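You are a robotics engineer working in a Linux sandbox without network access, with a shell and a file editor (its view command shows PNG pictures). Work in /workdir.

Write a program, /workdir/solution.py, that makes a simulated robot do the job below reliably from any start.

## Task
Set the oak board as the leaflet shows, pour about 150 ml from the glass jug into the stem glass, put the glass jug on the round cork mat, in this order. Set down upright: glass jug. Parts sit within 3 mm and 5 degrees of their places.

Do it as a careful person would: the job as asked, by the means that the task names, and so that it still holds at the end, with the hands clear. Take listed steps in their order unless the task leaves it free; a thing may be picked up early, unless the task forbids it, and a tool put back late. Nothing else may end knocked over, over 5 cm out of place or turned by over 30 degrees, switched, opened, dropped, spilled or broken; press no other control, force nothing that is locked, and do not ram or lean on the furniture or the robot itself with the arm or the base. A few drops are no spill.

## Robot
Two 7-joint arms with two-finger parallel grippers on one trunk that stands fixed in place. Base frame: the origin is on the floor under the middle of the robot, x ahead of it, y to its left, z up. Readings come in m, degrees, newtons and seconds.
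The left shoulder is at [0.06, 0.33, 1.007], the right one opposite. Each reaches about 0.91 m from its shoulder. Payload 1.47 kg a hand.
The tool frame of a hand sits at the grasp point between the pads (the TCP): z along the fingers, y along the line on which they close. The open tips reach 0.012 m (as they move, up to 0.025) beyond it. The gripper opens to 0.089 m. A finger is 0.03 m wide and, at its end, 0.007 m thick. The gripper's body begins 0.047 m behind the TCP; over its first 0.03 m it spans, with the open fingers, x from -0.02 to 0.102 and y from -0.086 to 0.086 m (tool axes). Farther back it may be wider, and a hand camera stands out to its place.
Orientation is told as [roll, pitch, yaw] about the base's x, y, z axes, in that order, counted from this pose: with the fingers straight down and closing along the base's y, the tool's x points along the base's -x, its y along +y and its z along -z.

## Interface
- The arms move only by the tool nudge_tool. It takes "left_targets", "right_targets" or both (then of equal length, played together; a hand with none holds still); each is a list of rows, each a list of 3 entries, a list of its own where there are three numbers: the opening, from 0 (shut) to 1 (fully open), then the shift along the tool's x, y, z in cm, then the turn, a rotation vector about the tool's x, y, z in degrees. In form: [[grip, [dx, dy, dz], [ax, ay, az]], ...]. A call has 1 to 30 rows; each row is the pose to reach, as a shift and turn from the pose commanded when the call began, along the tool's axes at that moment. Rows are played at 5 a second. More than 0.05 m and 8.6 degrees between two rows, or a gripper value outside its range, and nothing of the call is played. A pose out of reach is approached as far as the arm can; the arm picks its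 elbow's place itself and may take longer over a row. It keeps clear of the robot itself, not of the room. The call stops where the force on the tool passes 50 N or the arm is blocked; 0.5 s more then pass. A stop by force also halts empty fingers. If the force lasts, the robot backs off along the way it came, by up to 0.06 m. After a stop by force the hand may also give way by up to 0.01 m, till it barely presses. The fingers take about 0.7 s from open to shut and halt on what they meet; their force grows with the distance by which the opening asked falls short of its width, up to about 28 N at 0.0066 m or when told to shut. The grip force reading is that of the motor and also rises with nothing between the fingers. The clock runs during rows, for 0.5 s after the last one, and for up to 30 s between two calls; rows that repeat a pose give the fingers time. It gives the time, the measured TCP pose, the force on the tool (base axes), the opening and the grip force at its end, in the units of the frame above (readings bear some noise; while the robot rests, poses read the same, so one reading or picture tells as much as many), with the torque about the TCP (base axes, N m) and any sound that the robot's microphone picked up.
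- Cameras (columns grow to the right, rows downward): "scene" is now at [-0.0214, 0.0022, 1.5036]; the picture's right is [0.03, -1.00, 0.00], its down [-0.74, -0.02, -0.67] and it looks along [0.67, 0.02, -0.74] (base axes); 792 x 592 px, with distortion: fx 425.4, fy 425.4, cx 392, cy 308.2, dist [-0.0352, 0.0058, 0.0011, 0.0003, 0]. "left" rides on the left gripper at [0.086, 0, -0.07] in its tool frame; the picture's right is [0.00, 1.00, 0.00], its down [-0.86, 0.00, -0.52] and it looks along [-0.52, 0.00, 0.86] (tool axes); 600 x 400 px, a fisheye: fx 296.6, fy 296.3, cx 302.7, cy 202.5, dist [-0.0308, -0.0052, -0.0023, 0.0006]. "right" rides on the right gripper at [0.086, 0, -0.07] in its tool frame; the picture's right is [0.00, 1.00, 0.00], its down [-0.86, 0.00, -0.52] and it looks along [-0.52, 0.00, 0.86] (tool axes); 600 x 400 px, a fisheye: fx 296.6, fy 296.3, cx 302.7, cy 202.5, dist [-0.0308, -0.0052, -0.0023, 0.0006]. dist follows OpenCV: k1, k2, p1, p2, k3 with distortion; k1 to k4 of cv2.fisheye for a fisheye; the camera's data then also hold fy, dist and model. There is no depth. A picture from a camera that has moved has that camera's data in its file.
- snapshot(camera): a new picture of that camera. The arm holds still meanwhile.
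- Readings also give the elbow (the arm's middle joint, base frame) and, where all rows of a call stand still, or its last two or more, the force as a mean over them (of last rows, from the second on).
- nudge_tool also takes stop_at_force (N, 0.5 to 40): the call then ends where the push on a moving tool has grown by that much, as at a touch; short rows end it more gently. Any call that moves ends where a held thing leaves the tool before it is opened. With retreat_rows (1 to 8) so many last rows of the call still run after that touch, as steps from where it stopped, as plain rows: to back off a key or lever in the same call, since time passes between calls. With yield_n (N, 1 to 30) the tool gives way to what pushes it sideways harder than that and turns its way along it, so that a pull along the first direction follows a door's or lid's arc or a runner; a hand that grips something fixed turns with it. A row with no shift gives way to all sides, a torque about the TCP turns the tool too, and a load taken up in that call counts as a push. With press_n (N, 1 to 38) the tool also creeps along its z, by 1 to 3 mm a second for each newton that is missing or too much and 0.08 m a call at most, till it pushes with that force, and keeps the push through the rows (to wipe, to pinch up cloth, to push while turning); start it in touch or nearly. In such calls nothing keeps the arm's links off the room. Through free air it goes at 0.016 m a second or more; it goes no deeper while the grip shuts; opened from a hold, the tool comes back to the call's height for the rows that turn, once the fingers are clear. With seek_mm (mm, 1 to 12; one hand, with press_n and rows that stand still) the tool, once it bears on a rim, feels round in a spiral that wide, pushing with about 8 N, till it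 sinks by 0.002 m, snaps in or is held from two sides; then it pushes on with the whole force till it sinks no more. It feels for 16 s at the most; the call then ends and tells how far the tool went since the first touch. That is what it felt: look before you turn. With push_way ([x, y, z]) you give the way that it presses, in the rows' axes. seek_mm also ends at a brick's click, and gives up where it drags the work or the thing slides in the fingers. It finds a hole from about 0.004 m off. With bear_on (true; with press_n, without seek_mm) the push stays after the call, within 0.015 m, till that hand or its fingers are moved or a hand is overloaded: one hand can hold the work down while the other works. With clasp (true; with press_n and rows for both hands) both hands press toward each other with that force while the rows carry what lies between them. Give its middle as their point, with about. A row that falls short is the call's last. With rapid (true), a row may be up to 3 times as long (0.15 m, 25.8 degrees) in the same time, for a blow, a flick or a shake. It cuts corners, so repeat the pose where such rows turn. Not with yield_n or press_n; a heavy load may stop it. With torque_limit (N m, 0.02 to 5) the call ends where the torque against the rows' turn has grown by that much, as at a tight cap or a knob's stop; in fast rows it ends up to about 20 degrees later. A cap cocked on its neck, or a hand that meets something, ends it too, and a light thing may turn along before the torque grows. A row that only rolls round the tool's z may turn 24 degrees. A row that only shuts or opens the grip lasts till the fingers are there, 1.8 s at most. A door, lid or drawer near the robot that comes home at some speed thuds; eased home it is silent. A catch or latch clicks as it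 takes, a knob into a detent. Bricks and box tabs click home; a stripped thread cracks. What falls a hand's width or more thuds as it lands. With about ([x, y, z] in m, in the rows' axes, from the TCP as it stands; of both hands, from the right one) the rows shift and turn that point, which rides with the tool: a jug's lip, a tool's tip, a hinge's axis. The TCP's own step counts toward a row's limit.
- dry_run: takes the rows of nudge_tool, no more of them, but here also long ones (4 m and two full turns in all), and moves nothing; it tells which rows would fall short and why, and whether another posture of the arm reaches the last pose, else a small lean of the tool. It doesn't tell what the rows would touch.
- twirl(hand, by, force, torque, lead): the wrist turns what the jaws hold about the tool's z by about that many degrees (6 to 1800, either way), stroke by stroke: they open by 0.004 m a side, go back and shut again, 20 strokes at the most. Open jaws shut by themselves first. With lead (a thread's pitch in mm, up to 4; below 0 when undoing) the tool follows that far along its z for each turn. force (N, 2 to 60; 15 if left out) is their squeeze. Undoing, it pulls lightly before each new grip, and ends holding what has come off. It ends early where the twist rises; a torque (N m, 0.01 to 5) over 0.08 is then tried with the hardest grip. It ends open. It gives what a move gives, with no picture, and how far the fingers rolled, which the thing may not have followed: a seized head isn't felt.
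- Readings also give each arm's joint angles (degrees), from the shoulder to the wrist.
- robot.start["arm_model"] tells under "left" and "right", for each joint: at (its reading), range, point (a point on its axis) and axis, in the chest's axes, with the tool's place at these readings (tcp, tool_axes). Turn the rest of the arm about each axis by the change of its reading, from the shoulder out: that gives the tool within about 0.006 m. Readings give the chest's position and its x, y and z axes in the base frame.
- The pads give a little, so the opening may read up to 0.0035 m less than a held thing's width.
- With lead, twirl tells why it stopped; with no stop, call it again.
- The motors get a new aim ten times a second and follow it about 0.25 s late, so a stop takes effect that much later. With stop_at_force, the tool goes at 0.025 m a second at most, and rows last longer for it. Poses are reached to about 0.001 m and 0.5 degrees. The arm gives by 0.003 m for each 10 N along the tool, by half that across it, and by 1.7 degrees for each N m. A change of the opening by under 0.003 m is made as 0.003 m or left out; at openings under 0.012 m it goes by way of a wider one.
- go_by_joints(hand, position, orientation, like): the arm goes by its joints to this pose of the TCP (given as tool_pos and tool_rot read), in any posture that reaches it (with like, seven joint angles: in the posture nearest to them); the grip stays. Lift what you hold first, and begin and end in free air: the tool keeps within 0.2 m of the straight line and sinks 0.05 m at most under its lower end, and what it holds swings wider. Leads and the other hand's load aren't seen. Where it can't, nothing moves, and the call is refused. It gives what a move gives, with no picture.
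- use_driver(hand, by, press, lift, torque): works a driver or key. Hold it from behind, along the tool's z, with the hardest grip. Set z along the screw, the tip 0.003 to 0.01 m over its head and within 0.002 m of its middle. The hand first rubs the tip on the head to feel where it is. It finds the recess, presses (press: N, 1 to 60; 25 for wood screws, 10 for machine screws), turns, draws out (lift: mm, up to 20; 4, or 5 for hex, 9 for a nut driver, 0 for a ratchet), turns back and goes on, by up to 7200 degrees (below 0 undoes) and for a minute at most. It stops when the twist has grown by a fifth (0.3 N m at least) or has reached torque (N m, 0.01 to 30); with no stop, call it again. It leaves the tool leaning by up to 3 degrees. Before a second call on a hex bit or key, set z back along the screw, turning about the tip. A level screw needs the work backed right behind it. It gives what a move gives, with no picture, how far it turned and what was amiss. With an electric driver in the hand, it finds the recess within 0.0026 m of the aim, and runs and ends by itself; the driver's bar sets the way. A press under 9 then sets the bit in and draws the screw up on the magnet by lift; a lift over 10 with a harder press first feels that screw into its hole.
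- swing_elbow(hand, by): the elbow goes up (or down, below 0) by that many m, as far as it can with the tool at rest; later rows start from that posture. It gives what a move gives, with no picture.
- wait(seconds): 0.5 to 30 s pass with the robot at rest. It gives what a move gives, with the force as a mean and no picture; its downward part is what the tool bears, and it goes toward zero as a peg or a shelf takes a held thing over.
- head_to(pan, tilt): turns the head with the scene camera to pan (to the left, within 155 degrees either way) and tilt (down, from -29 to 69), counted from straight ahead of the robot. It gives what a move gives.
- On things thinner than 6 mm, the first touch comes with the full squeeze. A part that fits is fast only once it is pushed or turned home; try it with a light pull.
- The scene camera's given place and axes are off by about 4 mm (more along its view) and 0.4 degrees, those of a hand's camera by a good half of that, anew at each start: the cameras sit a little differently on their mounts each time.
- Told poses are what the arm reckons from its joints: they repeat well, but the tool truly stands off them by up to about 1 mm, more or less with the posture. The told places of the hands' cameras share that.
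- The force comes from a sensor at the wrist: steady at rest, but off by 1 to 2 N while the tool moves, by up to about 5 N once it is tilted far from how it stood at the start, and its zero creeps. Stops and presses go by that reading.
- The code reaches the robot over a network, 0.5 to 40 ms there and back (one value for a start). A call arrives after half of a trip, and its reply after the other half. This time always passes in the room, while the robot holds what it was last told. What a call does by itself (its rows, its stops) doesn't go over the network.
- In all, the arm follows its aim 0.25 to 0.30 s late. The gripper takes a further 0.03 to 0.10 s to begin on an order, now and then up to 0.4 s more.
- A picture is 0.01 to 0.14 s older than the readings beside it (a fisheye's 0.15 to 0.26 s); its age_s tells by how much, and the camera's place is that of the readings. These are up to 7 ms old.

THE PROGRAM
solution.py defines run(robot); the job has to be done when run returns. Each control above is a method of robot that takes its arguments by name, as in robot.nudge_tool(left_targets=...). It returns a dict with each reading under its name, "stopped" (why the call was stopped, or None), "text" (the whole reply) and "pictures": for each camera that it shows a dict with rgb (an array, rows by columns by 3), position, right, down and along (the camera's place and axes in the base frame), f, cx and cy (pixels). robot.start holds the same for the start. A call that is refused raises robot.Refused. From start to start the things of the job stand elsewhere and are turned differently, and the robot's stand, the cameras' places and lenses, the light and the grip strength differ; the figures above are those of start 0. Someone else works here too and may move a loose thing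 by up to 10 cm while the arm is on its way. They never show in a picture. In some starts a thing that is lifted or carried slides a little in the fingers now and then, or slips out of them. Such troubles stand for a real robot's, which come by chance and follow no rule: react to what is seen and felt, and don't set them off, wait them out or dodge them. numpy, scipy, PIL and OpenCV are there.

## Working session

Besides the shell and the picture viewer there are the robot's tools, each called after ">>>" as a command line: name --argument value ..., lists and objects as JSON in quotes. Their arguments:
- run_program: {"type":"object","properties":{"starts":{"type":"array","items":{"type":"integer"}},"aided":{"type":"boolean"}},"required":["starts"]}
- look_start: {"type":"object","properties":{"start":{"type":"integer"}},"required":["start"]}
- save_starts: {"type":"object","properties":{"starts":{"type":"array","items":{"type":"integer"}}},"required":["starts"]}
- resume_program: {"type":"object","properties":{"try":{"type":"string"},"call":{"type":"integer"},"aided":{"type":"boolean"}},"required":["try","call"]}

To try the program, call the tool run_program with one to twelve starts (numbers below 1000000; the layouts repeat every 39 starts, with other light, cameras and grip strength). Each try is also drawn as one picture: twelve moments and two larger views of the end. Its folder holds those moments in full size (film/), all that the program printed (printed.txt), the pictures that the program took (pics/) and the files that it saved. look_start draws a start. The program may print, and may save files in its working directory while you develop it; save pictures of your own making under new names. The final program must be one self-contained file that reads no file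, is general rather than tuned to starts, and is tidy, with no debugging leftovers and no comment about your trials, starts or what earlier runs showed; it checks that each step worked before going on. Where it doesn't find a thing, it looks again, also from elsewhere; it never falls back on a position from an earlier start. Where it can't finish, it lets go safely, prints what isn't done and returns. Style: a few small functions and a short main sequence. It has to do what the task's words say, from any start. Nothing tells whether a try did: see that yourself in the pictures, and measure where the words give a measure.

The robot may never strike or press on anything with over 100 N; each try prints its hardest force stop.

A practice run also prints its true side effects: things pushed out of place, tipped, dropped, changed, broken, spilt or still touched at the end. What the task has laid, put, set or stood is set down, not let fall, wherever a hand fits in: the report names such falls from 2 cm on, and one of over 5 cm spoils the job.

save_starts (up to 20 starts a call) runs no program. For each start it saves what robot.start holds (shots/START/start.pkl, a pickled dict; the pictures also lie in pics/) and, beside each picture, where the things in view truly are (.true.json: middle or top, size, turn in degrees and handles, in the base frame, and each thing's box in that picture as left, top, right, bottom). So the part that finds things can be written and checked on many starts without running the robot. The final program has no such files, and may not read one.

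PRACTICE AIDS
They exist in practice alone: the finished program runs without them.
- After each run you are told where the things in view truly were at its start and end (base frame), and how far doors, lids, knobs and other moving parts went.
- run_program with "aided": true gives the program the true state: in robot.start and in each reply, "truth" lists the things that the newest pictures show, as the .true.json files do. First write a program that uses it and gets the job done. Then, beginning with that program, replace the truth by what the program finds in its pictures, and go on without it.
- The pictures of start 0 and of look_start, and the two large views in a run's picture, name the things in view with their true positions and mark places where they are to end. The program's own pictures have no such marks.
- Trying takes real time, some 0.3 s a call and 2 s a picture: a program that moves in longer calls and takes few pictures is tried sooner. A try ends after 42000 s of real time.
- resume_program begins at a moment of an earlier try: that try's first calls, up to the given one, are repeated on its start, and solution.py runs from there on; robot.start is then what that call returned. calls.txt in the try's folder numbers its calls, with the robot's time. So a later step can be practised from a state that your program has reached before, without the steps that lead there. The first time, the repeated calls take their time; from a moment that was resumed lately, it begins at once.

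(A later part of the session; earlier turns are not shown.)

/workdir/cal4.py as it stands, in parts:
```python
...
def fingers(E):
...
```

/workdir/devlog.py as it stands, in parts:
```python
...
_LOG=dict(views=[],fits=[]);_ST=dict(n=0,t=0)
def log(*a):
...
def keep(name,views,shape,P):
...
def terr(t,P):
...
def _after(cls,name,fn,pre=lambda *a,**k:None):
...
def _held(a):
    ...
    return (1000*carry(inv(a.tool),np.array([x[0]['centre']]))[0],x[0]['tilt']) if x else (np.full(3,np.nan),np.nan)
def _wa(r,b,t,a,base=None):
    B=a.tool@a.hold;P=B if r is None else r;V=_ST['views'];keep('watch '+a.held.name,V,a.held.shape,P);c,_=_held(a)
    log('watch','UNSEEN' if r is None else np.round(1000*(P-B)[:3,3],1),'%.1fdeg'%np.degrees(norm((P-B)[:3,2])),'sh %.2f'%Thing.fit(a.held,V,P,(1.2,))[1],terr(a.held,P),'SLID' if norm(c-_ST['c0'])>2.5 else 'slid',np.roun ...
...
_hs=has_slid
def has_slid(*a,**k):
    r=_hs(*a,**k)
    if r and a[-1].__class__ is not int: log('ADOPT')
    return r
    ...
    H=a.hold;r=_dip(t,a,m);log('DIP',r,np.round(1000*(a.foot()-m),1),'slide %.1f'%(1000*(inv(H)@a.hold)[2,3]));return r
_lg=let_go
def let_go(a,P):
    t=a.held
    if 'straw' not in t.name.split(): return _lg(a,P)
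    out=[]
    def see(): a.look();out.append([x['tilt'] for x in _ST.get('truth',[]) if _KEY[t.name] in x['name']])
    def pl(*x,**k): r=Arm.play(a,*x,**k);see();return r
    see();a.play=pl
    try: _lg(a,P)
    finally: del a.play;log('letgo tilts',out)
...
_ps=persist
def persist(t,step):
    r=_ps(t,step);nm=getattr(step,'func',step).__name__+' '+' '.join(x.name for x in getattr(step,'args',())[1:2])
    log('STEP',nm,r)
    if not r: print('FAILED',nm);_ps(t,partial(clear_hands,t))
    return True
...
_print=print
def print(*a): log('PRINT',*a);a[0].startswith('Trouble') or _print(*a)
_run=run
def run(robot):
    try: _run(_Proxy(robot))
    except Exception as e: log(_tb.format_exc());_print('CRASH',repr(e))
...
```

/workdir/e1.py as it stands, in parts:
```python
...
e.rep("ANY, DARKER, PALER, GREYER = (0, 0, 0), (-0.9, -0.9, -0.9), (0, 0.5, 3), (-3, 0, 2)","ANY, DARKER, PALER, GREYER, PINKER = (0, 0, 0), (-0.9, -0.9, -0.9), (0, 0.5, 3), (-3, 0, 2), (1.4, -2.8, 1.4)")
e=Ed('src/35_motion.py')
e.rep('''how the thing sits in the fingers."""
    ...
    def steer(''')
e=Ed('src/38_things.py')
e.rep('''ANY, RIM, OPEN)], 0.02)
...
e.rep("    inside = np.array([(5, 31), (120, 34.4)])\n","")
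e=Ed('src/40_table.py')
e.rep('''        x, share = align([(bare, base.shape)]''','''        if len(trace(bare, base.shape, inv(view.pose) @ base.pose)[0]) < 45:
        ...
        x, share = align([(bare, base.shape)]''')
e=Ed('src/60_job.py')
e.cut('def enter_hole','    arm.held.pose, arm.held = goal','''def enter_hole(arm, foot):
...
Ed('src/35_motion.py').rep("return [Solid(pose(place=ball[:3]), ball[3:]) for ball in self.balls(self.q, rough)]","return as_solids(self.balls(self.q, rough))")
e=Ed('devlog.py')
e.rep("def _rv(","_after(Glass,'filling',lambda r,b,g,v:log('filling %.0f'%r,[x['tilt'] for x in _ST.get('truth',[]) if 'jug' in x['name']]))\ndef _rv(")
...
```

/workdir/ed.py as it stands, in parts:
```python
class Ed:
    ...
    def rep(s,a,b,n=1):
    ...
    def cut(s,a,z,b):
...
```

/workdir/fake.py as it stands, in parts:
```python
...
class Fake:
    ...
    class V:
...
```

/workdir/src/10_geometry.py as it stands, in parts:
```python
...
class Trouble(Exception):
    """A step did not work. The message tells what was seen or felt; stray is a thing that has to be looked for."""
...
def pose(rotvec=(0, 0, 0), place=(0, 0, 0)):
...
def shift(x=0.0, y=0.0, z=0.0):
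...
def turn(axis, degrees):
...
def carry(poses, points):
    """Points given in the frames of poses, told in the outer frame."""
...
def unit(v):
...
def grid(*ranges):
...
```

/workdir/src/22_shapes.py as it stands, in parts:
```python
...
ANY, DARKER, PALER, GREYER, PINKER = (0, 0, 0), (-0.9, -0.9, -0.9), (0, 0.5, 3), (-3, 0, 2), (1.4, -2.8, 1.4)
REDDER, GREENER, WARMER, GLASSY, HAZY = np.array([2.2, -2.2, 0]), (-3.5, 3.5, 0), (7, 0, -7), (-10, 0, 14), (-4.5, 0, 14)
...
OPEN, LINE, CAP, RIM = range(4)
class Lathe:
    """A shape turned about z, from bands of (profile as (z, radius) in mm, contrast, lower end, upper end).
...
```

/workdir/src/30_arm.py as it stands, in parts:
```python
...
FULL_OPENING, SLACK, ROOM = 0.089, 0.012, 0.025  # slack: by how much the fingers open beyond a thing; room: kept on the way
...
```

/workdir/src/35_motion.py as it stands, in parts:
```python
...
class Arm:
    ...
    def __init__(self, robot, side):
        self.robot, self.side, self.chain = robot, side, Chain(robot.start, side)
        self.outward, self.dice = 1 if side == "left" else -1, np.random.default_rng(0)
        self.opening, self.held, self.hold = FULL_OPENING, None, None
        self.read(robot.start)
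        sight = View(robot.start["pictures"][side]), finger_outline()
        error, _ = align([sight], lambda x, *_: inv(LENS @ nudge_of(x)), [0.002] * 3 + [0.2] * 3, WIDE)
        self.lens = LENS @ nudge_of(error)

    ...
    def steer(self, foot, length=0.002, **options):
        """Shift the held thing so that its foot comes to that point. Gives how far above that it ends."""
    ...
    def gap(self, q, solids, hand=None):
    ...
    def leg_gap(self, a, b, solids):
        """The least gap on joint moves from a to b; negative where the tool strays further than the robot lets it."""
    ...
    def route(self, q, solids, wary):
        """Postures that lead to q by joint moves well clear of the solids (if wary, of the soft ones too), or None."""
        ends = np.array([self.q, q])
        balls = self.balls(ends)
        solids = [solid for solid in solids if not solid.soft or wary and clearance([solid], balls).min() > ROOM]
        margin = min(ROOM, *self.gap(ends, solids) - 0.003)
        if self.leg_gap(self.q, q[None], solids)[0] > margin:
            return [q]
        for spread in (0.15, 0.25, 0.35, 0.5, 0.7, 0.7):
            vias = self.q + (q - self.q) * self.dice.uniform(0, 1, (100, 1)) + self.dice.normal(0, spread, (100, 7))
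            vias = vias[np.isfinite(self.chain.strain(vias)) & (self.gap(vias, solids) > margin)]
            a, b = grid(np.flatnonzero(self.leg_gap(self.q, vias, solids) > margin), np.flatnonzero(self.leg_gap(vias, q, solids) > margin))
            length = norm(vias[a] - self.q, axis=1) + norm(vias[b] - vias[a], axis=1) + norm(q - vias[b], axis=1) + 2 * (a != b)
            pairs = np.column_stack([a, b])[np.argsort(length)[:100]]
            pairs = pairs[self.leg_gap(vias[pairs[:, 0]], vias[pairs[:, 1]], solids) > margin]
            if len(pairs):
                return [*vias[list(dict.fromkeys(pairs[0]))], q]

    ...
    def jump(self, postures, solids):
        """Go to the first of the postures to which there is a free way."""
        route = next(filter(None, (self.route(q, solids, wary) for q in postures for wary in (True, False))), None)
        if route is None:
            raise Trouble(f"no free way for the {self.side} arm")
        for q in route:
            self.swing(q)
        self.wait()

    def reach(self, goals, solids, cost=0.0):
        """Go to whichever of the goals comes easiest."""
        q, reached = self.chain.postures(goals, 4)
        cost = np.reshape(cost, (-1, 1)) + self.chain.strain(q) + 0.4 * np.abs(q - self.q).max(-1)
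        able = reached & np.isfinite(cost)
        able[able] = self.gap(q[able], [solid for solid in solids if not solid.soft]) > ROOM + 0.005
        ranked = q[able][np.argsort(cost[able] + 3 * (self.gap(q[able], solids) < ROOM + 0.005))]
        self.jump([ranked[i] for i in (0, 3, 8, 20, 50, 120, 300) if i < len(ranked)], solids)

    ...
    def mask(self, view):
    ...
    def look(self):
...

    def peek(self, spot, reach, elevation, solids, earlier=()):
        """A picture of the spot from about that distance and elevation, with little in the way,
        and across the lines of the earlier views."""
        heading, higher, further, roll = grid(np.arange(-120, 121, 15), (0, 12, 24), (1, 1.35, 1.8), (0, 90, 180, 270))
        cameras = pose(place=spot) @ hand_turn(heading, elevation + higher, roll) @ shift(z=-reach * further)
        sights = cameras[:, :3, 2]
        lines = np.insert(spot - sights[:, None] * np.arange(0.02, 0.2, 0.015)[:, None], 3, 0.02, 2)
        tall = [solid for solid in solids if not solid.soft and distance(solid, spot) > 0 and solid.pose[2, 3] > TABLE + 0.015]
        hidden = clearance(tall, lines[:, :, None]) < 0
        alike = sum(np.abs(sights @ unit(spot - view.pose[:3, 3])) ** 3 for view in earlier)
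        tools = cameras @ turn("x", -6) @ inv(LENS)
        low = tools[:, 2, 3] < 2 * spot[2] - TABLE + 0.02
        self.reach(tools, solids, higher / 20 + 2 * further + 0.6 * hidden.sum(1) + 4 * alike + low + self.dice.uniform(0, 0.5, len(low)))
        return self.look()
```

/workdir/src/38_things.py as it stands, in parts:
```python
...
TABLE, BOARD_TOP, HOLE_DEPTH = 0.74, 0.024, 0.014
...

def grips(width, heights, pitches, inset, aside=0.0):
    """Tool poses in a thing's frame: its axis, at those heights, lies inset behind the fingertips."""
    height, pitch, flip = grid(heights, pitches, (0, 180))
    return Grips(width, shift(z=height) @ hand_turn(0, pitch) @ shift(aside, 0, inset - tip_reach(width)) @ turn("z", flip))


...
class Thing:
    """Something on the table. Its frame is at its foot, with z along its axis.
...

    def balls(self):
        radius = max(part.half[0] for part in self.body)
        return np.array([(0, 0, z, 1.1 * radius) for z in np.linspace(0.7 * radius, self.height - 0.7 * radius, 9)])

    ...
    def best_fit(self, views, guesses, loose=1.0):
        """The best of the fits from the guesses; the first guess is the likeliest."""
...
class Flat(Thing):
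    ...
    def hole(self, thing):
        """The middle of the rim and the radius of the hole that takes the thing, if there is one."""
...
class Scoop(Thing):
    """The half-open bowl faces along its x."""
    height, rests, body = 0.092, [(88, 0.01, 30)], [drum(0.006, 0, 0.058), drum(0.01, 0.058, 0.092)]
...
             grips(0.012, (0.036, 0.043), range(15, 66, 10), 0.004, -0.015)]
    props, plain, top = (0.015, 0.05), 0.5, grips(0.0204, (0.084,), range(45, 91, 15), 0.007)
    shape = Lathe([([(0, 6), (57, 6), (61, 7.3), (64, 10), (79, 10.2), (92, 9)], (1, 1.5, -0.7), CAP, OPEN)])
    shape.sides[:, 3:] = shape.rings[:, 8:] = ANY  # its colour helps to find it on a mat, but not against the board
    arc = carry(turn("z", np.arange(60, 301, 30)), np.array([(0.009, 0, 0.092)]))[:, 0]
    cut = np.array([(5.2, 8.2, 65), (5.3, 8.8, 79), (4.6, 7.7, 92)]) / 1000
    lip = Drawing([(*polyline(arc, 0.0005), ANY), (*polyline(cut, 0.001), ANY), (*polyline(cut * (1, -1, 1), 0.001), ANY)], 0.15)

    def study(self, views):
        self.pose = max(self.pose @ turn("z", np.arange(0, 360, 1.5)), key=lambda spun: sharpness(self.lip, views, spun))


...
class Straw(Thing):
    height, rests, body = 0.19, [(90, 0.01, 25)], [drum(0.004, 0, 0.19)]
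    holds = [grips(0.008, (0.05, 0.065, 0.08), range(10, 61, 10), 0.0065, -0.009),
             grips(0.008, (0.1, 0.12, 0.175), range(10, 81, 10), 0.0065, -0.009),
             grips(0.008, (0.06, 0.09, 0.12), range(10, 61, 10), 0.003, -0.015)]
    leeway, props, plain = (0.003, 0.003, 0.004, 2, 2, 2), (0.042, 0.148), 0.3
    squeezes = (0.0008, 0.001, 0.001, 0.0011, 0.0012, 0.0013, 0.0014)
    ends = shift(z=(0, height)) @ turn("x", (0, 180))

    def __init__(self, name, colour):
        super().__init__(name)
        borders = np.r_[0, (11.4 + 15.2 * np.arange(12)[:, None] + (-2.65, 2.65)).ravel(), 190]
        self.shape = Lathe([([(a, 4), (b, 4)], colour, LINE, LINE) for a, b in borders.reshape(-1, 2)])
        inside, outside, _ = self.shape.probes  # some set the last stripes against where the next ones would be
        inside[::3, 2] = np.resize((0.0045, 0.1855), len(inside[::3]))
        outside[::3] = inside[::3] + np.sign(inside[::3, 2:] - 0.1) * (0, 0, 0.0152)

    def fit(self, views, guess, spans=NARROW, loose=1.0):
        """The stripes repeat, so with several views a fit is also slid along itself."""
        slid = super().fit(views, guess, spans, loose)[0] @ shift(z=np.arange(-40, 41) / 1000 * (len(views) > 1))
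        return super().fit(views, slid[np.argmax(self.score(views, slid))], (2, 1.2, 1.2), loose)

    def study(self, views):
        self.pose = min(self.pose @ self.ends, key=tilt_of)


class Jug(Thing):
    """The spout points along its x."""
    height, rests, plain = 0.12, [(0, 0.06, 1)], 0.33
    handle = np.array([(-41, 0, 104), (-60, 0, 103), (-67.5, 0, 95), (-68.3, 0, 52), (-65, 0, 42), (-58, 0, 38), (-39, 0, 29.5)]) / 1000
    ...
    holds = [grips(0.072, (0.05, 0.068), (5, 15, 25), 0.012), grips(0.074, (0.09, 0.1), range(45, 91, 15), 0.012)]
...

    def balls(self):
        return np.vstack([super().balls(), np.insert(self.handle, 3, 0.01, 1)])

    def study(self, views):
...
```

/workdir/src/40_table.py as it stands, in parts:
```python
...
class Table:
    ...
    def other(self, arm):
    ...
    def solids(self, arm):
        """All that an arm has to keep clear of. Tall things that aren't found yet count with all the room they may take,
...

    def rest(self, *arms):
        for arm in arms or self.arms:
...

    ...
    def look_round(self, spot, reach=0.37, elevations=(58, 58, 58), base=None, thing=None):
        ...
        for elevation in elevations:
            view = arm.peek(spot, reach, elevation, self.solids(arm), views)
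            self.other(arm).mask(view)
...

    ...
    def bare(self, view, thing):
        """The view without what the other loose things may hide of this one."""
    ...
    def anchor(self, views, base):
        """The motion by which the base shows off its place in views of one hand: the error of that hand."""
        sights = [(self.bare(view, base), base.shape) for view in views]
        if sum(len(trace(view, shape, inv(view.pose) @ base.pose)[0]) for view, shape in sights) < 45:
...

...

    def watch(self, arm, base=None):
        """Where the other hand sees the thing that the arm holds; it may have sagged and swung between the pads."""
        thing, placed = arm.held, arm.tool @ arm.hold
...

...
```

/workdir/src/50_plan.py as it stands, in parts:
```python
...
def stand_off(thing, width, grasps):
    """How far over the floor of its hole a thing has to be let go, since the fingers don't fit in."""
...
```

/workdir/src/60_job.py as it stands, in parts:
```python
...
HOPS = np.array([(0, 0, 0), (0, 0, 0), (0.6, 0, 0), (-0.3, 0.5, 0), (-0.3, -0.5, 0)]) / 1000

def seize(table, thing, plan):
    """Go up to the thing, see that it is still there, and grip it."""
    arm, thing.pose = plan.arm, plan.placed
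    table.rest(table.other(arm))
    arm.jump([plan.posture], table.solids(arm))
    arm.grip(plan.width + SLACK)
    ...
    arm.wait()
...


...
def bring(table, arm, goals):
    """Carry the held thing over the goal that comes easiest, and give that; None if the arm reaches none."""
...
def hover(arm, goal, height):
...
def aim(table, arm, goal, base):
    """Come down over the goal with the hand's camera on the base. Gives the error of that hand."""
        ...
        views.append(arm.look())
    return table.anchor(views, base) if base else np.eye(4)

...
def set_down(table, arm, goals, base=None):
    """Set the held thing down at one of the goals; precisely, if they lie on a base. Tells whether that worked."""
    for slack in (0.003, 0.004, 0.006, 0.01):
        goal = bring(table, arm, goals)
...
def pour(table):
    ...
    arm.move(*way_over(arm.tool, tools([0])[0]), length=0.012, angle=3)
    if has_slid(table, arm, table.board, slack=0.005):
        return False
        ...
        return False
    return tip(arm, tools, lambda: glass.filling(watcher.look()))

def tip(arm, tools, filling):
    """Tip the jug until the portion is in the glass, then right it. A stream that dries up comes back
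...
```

```bash
cd /workdir; grep -A3 "^\[5\(9[0-9]\) .*squeeze" runs/035_start127/log.txt | cut -c1-80 | head -8; python3 - <<'E'
from ed import Ed
e=Ed('src/35_motion.py')
e.rep("self.opening, self.held, self.hold = FULL_OPENING, None, None","self.opening, self.held, self.hold, self.visited = FULL_OPENING, None, None, []")
e.rep('''            vias = vias[np.isfinite''','''            vias = np.vstack([vias, *self.visited[-6:]])
            vias = vias[np.isfinite''')
e.rep('''        for q in route:
            self.swing(q)
''','''        for q in route:
            self.visited.append(self.q)
            self.swing(q)
''')
e.cut("        able[able] = self.gap","    def rest",'''        hard = [solid for solid in solids if not solid.soft]
        able[able] = self.gap(q[able], hard) > ROOM + 0.005
        q, cost = q[able], cost[able] + 3 * (self.gap(q[able], solids) < ROOM + 0.005)
        some = np.argsort(cost)[np.unique(np.int32(np.linspace(0, 1, 60, endpoint=False)[:len(q)] ** 2 * len(q)))]
        blocked = self.leg_gap(self.q, q[some], hard) < ROOM
        self.jump([*q[some[np.argsort(cost[some] + 1.5 * blocked)[:9:3]]], *q[some[~blocked][:1]]], solids)

''')
e.rep('''    def peek(self, spot, reach, elevation, solids, earlier=()):
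        """A picture of the spot from about that distance and elevation, with little in the way,
        and across the lines of the earlier views."""''','''    def peek(self, spot, reach, elevation, solids, across=()):
        """A picture of the spot from about that distance and elevation, with little in the way, and across those directions."""''')
e.rep("alike = sum(np.abs(sights @ unit(spot - view.pose[:3, 3])) ** 3 for view in earlier)","alike = sum(np.abs(sights @ unit(direction)) ** 3 for direction in across)")
e.rep("0.6 * hidden.sum(1) + 4 * alike","np.minimum(0.6 * hidden.sum(1), 3) + 5 * alike")
e=Ed('src/38_things.py')
e.rep("def grips(width, heights, pitches, inset, aside=0.0):","def grips(width, heights, pitches, inset, aside=0.0, flips=(0, 180)):")
e.rep("grid(heights, pitches, (0, 180))","grid(heights, pitches, flips)")
e.rep('''    holds = [grips(0.012, (0.036, 0.04), range(15, 66, 10), 0.006, -0.012),
             grips(0.012, (0.036, 0.043)''','''    holds = [grips(0.012, (0.036, 0.04), range(45, 66, 10), 0.006, -0.012, 180),
             grips(0.012, (0.036, 0.04), range(15, 66, 10), 0.006, -0.012),
             grips(0.012, (0.036, 0.043)''')
e.cut("    holds = [grips(0.008, (0.05","    leeway, props, plain",'''    holds = [grips(0.008, (0.065, 0.08, 0.1), range(10, 71, 10), 0.0065, -0.009, 180),  # the camera has to see its foot
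             grips(0.008, (0.12, 0.175), range(10, 81, 10), 0.0065, -0.009, 180),
             grips(0.008, (0.06, 0.09, 0.12, 0.175), range(10, 61, 10), 0.003, -0.015, 180)]
''')
e.cut("    shape = Lathe([([(4, 31.5), (60, 33.2)]","    def balls",'''    shape = Lathe([([(4, 31.5), (60, 33.2)], 1.5 * REDDER, LINE, OPEN), ([(85, 36.7), (120, 37.9)], HAZY, OPEN, RIM)], 0.03)
    drained = Lathe(4 * [([(4, 31.5), (16, 31.9)], PINKER, LINE, OPEN)] + [([(45, 35.3), (120, 37.9)], HAZY, OPEN, RIM)], 0.03)

''')
e=Ed('src/40_table.py')
e.cut("\n    def watch(",None,"")
e.rep("view = arm.peek(spot, reach, elevation, self.solids(arm), views)","view = arm.peek(spot, reach, elevation, self.solids(arm), [spot - earlier.pose[:3, 3] for earlier in views])")
e.rep('''        sights = [(self.bare(view, base), base.shape) for view in views]''','''        sights = [(self.bare(view, base), base.shape) for view in views if base]''')
e.s+='''

class Watch:
    """Both hands' cameras on a held thing; the other hand's stands at the side, to see it sag and swing between the pads."""

    def __init__(self, table, arm, base, error=np.eye(4)):
        self.table, self.arm, self.helper, self.hole = table, arm, table.other(arm), base and base.hole(arm.held)
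        view = self.helper.peek(arm.foot(), 0.12 + arm.held.height / 3, 20, table.solids(self.helper), arm.tool[:3, :3:2].T)
        arm.mask(view)
        self.post, self.shown = error @ inv(table.anchor([view], base)) @ view.pose, False

    def has_slid(self, slack=0.0):
        """Whether an end of the thing is seen further than slack from where it should be. If so, what is seen counts."""
        arm, thing, views = self.arm, self.arm.held, [self.arm.look(), self.helper.look()]
        arm.mask(views[1])
        views[1].pose, views[0].hole, views[1].hole = self.post, self.hole, self.hole
        sag, swing = grid((0, -0.006, -0.012, -0.018), (0, -6, 6)) if slack else np.zeros((2, 1))
        seen, share = thing.best_fit([self.table.bare(view, thing) for view in views], shift(z=sag) @ arm.tool @ turn("y", swing) @ arm.hold)
        self.shown = share > thing.plain
        slid = self.shown and norm(carry(seen - arm.tool @ arm.hold, np.outer((0, thing.height), (0, 0, 1))), axis=1).max() > slack
        if slid:
            arm.hold = inv(arm.tool) @ seen
        return slid
'''
e.rep('class Watch','class Watch')
e=Ed('src/60_job.py')
e.cut("HOPS = ","\n\ndef seize",'''HOPS = turn("z", 137.5 * np.arange(12)) @ shift(0.00033 * np.arange(12) ** 0.5)  # a spiral round the aim
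''')
e.rep("    return table.anchor(views, base) if base else np.eye(4)","    return table.anchor(views, base)")
e.cut("def has_slid(","def let_go",'''def dip(arm, watch, mouth):
    """Lower the held part some way into its hole. Tells whether it went in.
    A firmly held part stops the hand where it meets the rim; a softly held one slides up in the fingers."""
    arm.steer(mouth + (0, 0, 0.003))
    for depth in (0.003, 0.009):
        arm.steer(mouth - (0, 0, depth), 0.0008, stop_at_force=2.5)
        if arm.opening:
            watch.has_slid()
        if arm.foot()[2] > mouth[2] - depth / 2:
            return False
    return True


def enter_hole(arm, watch, goal):
    """Find the hole by dips close round the aim: of thick parts as they were gripped, then as they are seen."""
    hover(arm, goal, HOLE_DEPTH + 0.012)
    mouths = (goal @ shift(z=HOLE_DEPTH) @ HOPS)[:, :3, 3]
    if not arm.held.props and any(dip(arm, watch, mouth) for mouth in mouths[:6]):
        return True
    for _ in range(2):
        hover(arm, goal, HOLE_DEPTH + 0.012)
        watch.has_slid()
    return (watch.shown or not arm.opening) and any(dip(arm, watch, mouth) for mouth in mouths)


def release(arm, goal):
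    """Lower the held thing until it bears, and let go."""
    foot = np.r_[arm.foot()[:2], goal[2, 3] + stand_off(arm.held, arm.width, inv(arm.hold))]
    beyond = 0.001 if arm.opening else 0.015
    if all(arm.steer(foot - (0, 0, beyond), 0.0012, stop_at_force=force) > beyond + short for force, short in ((2, 0.003), (3, 0.009))):
        raise Trouble(f"the {arm.held.name} does not go down")
    let_go(arm, goal)


''')
e.cut("    for slack in (0.003, 0.004","        table.rest(table.other(arm))\n        if ready",'''    for slack in (0.005, 0.007, 0.01, 0.015):
        goal = bring(table, arm, goals)
        if goal is None:
            break
        error = aim(table, arm, goal, base)
        hover(arm, error @ goal, 0.04)
        watch = not arm.held.drop and Watch(table, arm, base, error)
        slid = watch and watch.has_slid(slack)
        ready = not slid and (not watch or not watch.hole or enter_hole(arm, watch, error @ goal))
''')
e.rep("if has_slid(table, arm, table.board, slack=0.005):","if Watch(table, arm, table.board).has_slid(0.006):")
e.rep('''    return tip(arm, tools''','''    jug.shape = jug.drained
    return tip(arm, tools''')
e=Ed('devlog.py')
e.cut("def _wa(","_lg=let_go",'''_bf=Thing.best_fit
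def _bf2(t,V,*a): r=_bf(t,V,*a);_ST['bf']=V,*r;return r
Thing.best_fit=_bf2
def _wa(r,B,w,slack=0):
    a=w.arm;V,P,sh=_ST['bf'];keep('watch '+a.held.name,V,a.held.shape,P);c,_=_held(a);_LOG.setdefault('watch',[]).append((_ST['n'],a.held.name,a.tool,B,P,[(v.n,v.pose,np.packbits(v.free>.5),v.hole) for v in V],slack,c-_ST['c0']))
    d=carry(inv(a.tool),V[1].pose[None,:3,3])[0]
    log('watch','ADOPT' if r and slack else '' if w.shown else 'UNSEEN',np.round(1000*(P-B)[:3,3],1),'%.1fdeg'%np.degrees(norm((P-B)[:3,2])),'sh %.2f'%sh,terr(a.held,P),*(['SLID',np.round(c-_ST['c0'])] if norm(c-_ST['c0'])>2.5 else []),'side %.1f %.2f'%(abs(unit(d)[1]),norm(d)) if slack else '')
_after(Watch,'has_slid',_wa,lambda w,*a:w.arm.tool@w.arm.hold)
_dip=dip
def dip(a,w,m):
    H=a.hold;r=_dip(a,w,m);log('DIP',r,np.round(1000*(a.foot()-m),1),'slide %.1f'%(1000*(inv(H)@a.hold)[2,3]));return r
''')
e.rep("def print(*a): log('PRINT',*a);","def print(*a):\n    log('PRINT',*a);_ST['bad']=_ST.get('bad',0)+('nowhere' in a[0] or 'no way' in a[0])\n    if _ST['bad']>1: _ST['bad']=0;raise StopIteration\n    ")
e.rep("    r=_ps(t,step);nm=","    _ST['bad']=0\n    try: r=_ps(t,step)\n    except StopIteration: r=False\n    nm=")
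E
grep -n "def stub" -A22 fake.py | cut -c1-220
```

```text
[593 1126] squeeze asked 7.2 got 7.7 F 0.7
[594 1126] closed 7.7 F 0.7
[608 1145] anchor 3 [-0.4  1.   0.6] [ 0.1  0.  -0.2] 0.86
[611 1149] anchor 1 [-0.2  0.3  0.2] [ 0.1  0.  -0.1] 0.80
43:def stub(n):
44-    T=truth_of(n);G=globals()
45-    G['align']=lambda sights,place,spread,spans=0:(np.zeros(len(spread)),0.9)
46-    Thing.search=Strawberry.search=lambda t,v,sp,h=0:(true_pose(t,T,n) if t.pose is None else t.pose,0.9)
47-    for c in (Thing,Straw,Jar,Jug,Scoop,Strawberry): c.fit=lambda t,v,g,spans=0,loose=1:(g,0.9);c.score=lambda t,v,p:np.full(p.shape[:-2],0.9);c.study=lambda t,v:None
48-    def flip(t,v): t.pose=max(t.pose@t.ends,key=lambda p:p[2,2])
49-    Straw.study=flip
50-    co=Arm.close_on
51-    def close_on(a,t,w,g): a.robot.bw[a.side]=w-.0005;co(a,t,w,g)
52-    Arm.close_on=close_on
53-    gr=Arm.grip
54-    def grip(a,o):
55-        if o>a.robot.bw[a.side]+.008: a.robot.bw[a.side]=0
56-        gr(a,o)
57-    Arm.grip=grip
58-    class V:
59-        def __init__(s,p): s.pose=np.eye(4);s.free=np.zeros(1)
60-        def shows(s,p): return np.ones(1)
61-        def hide(s,b): pass
62-    G['View']=V;G['likeness']=lambda sh,v,p,c=None:np.zeros(p.shape[:-2])
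63-    G['trace']=lambda *a:[np.zeros((99,3))]*4;Glass.filling=lambda g,v,n=[0]:n.append(0) or 12*len(n)
```

```bash
cd /workdir && ls && wc -l src/*.py
```

```text
__pycache__
an.py
an2.py
base0.py
build.sh
cal1.py
cal2.py
cal3.py
cal4.py
cam.py
collect.py
collect2.py
det.py
dev1.py
devlog.py
e1.py
ed.py
exp1.py
exp2.py
exp3.py
exp4.py
exp5.py
fake.py
fs.py
gl.py
handle_test.py
holds.py
jg.py
kin.py
lg.sh
lib.py
lv.py
lv2.py
meas.py
meas2.py
mont.py
o.py
only.py
ortho.py
pics
pr.py
q.py
runs
sg.sh
shots
show.py
sl.py
sol_exp2.py
solution.py
src
src_bak1
src_bak2
src_bak3
src_bak4
st.py
start0
t.out
t.py
t2.py
tr.sh
v
wv.py
  121 src/10_geometry.py
  138 src/20_vision.py
  125 src/22_shapes.py
  101 src/30_arm.py
  188 src/35_motion.py
  276 src/38_things.py
  218 src/40_table.py
  133 src/50_plan.py
  268 src/60_job.py
 1568 total
```

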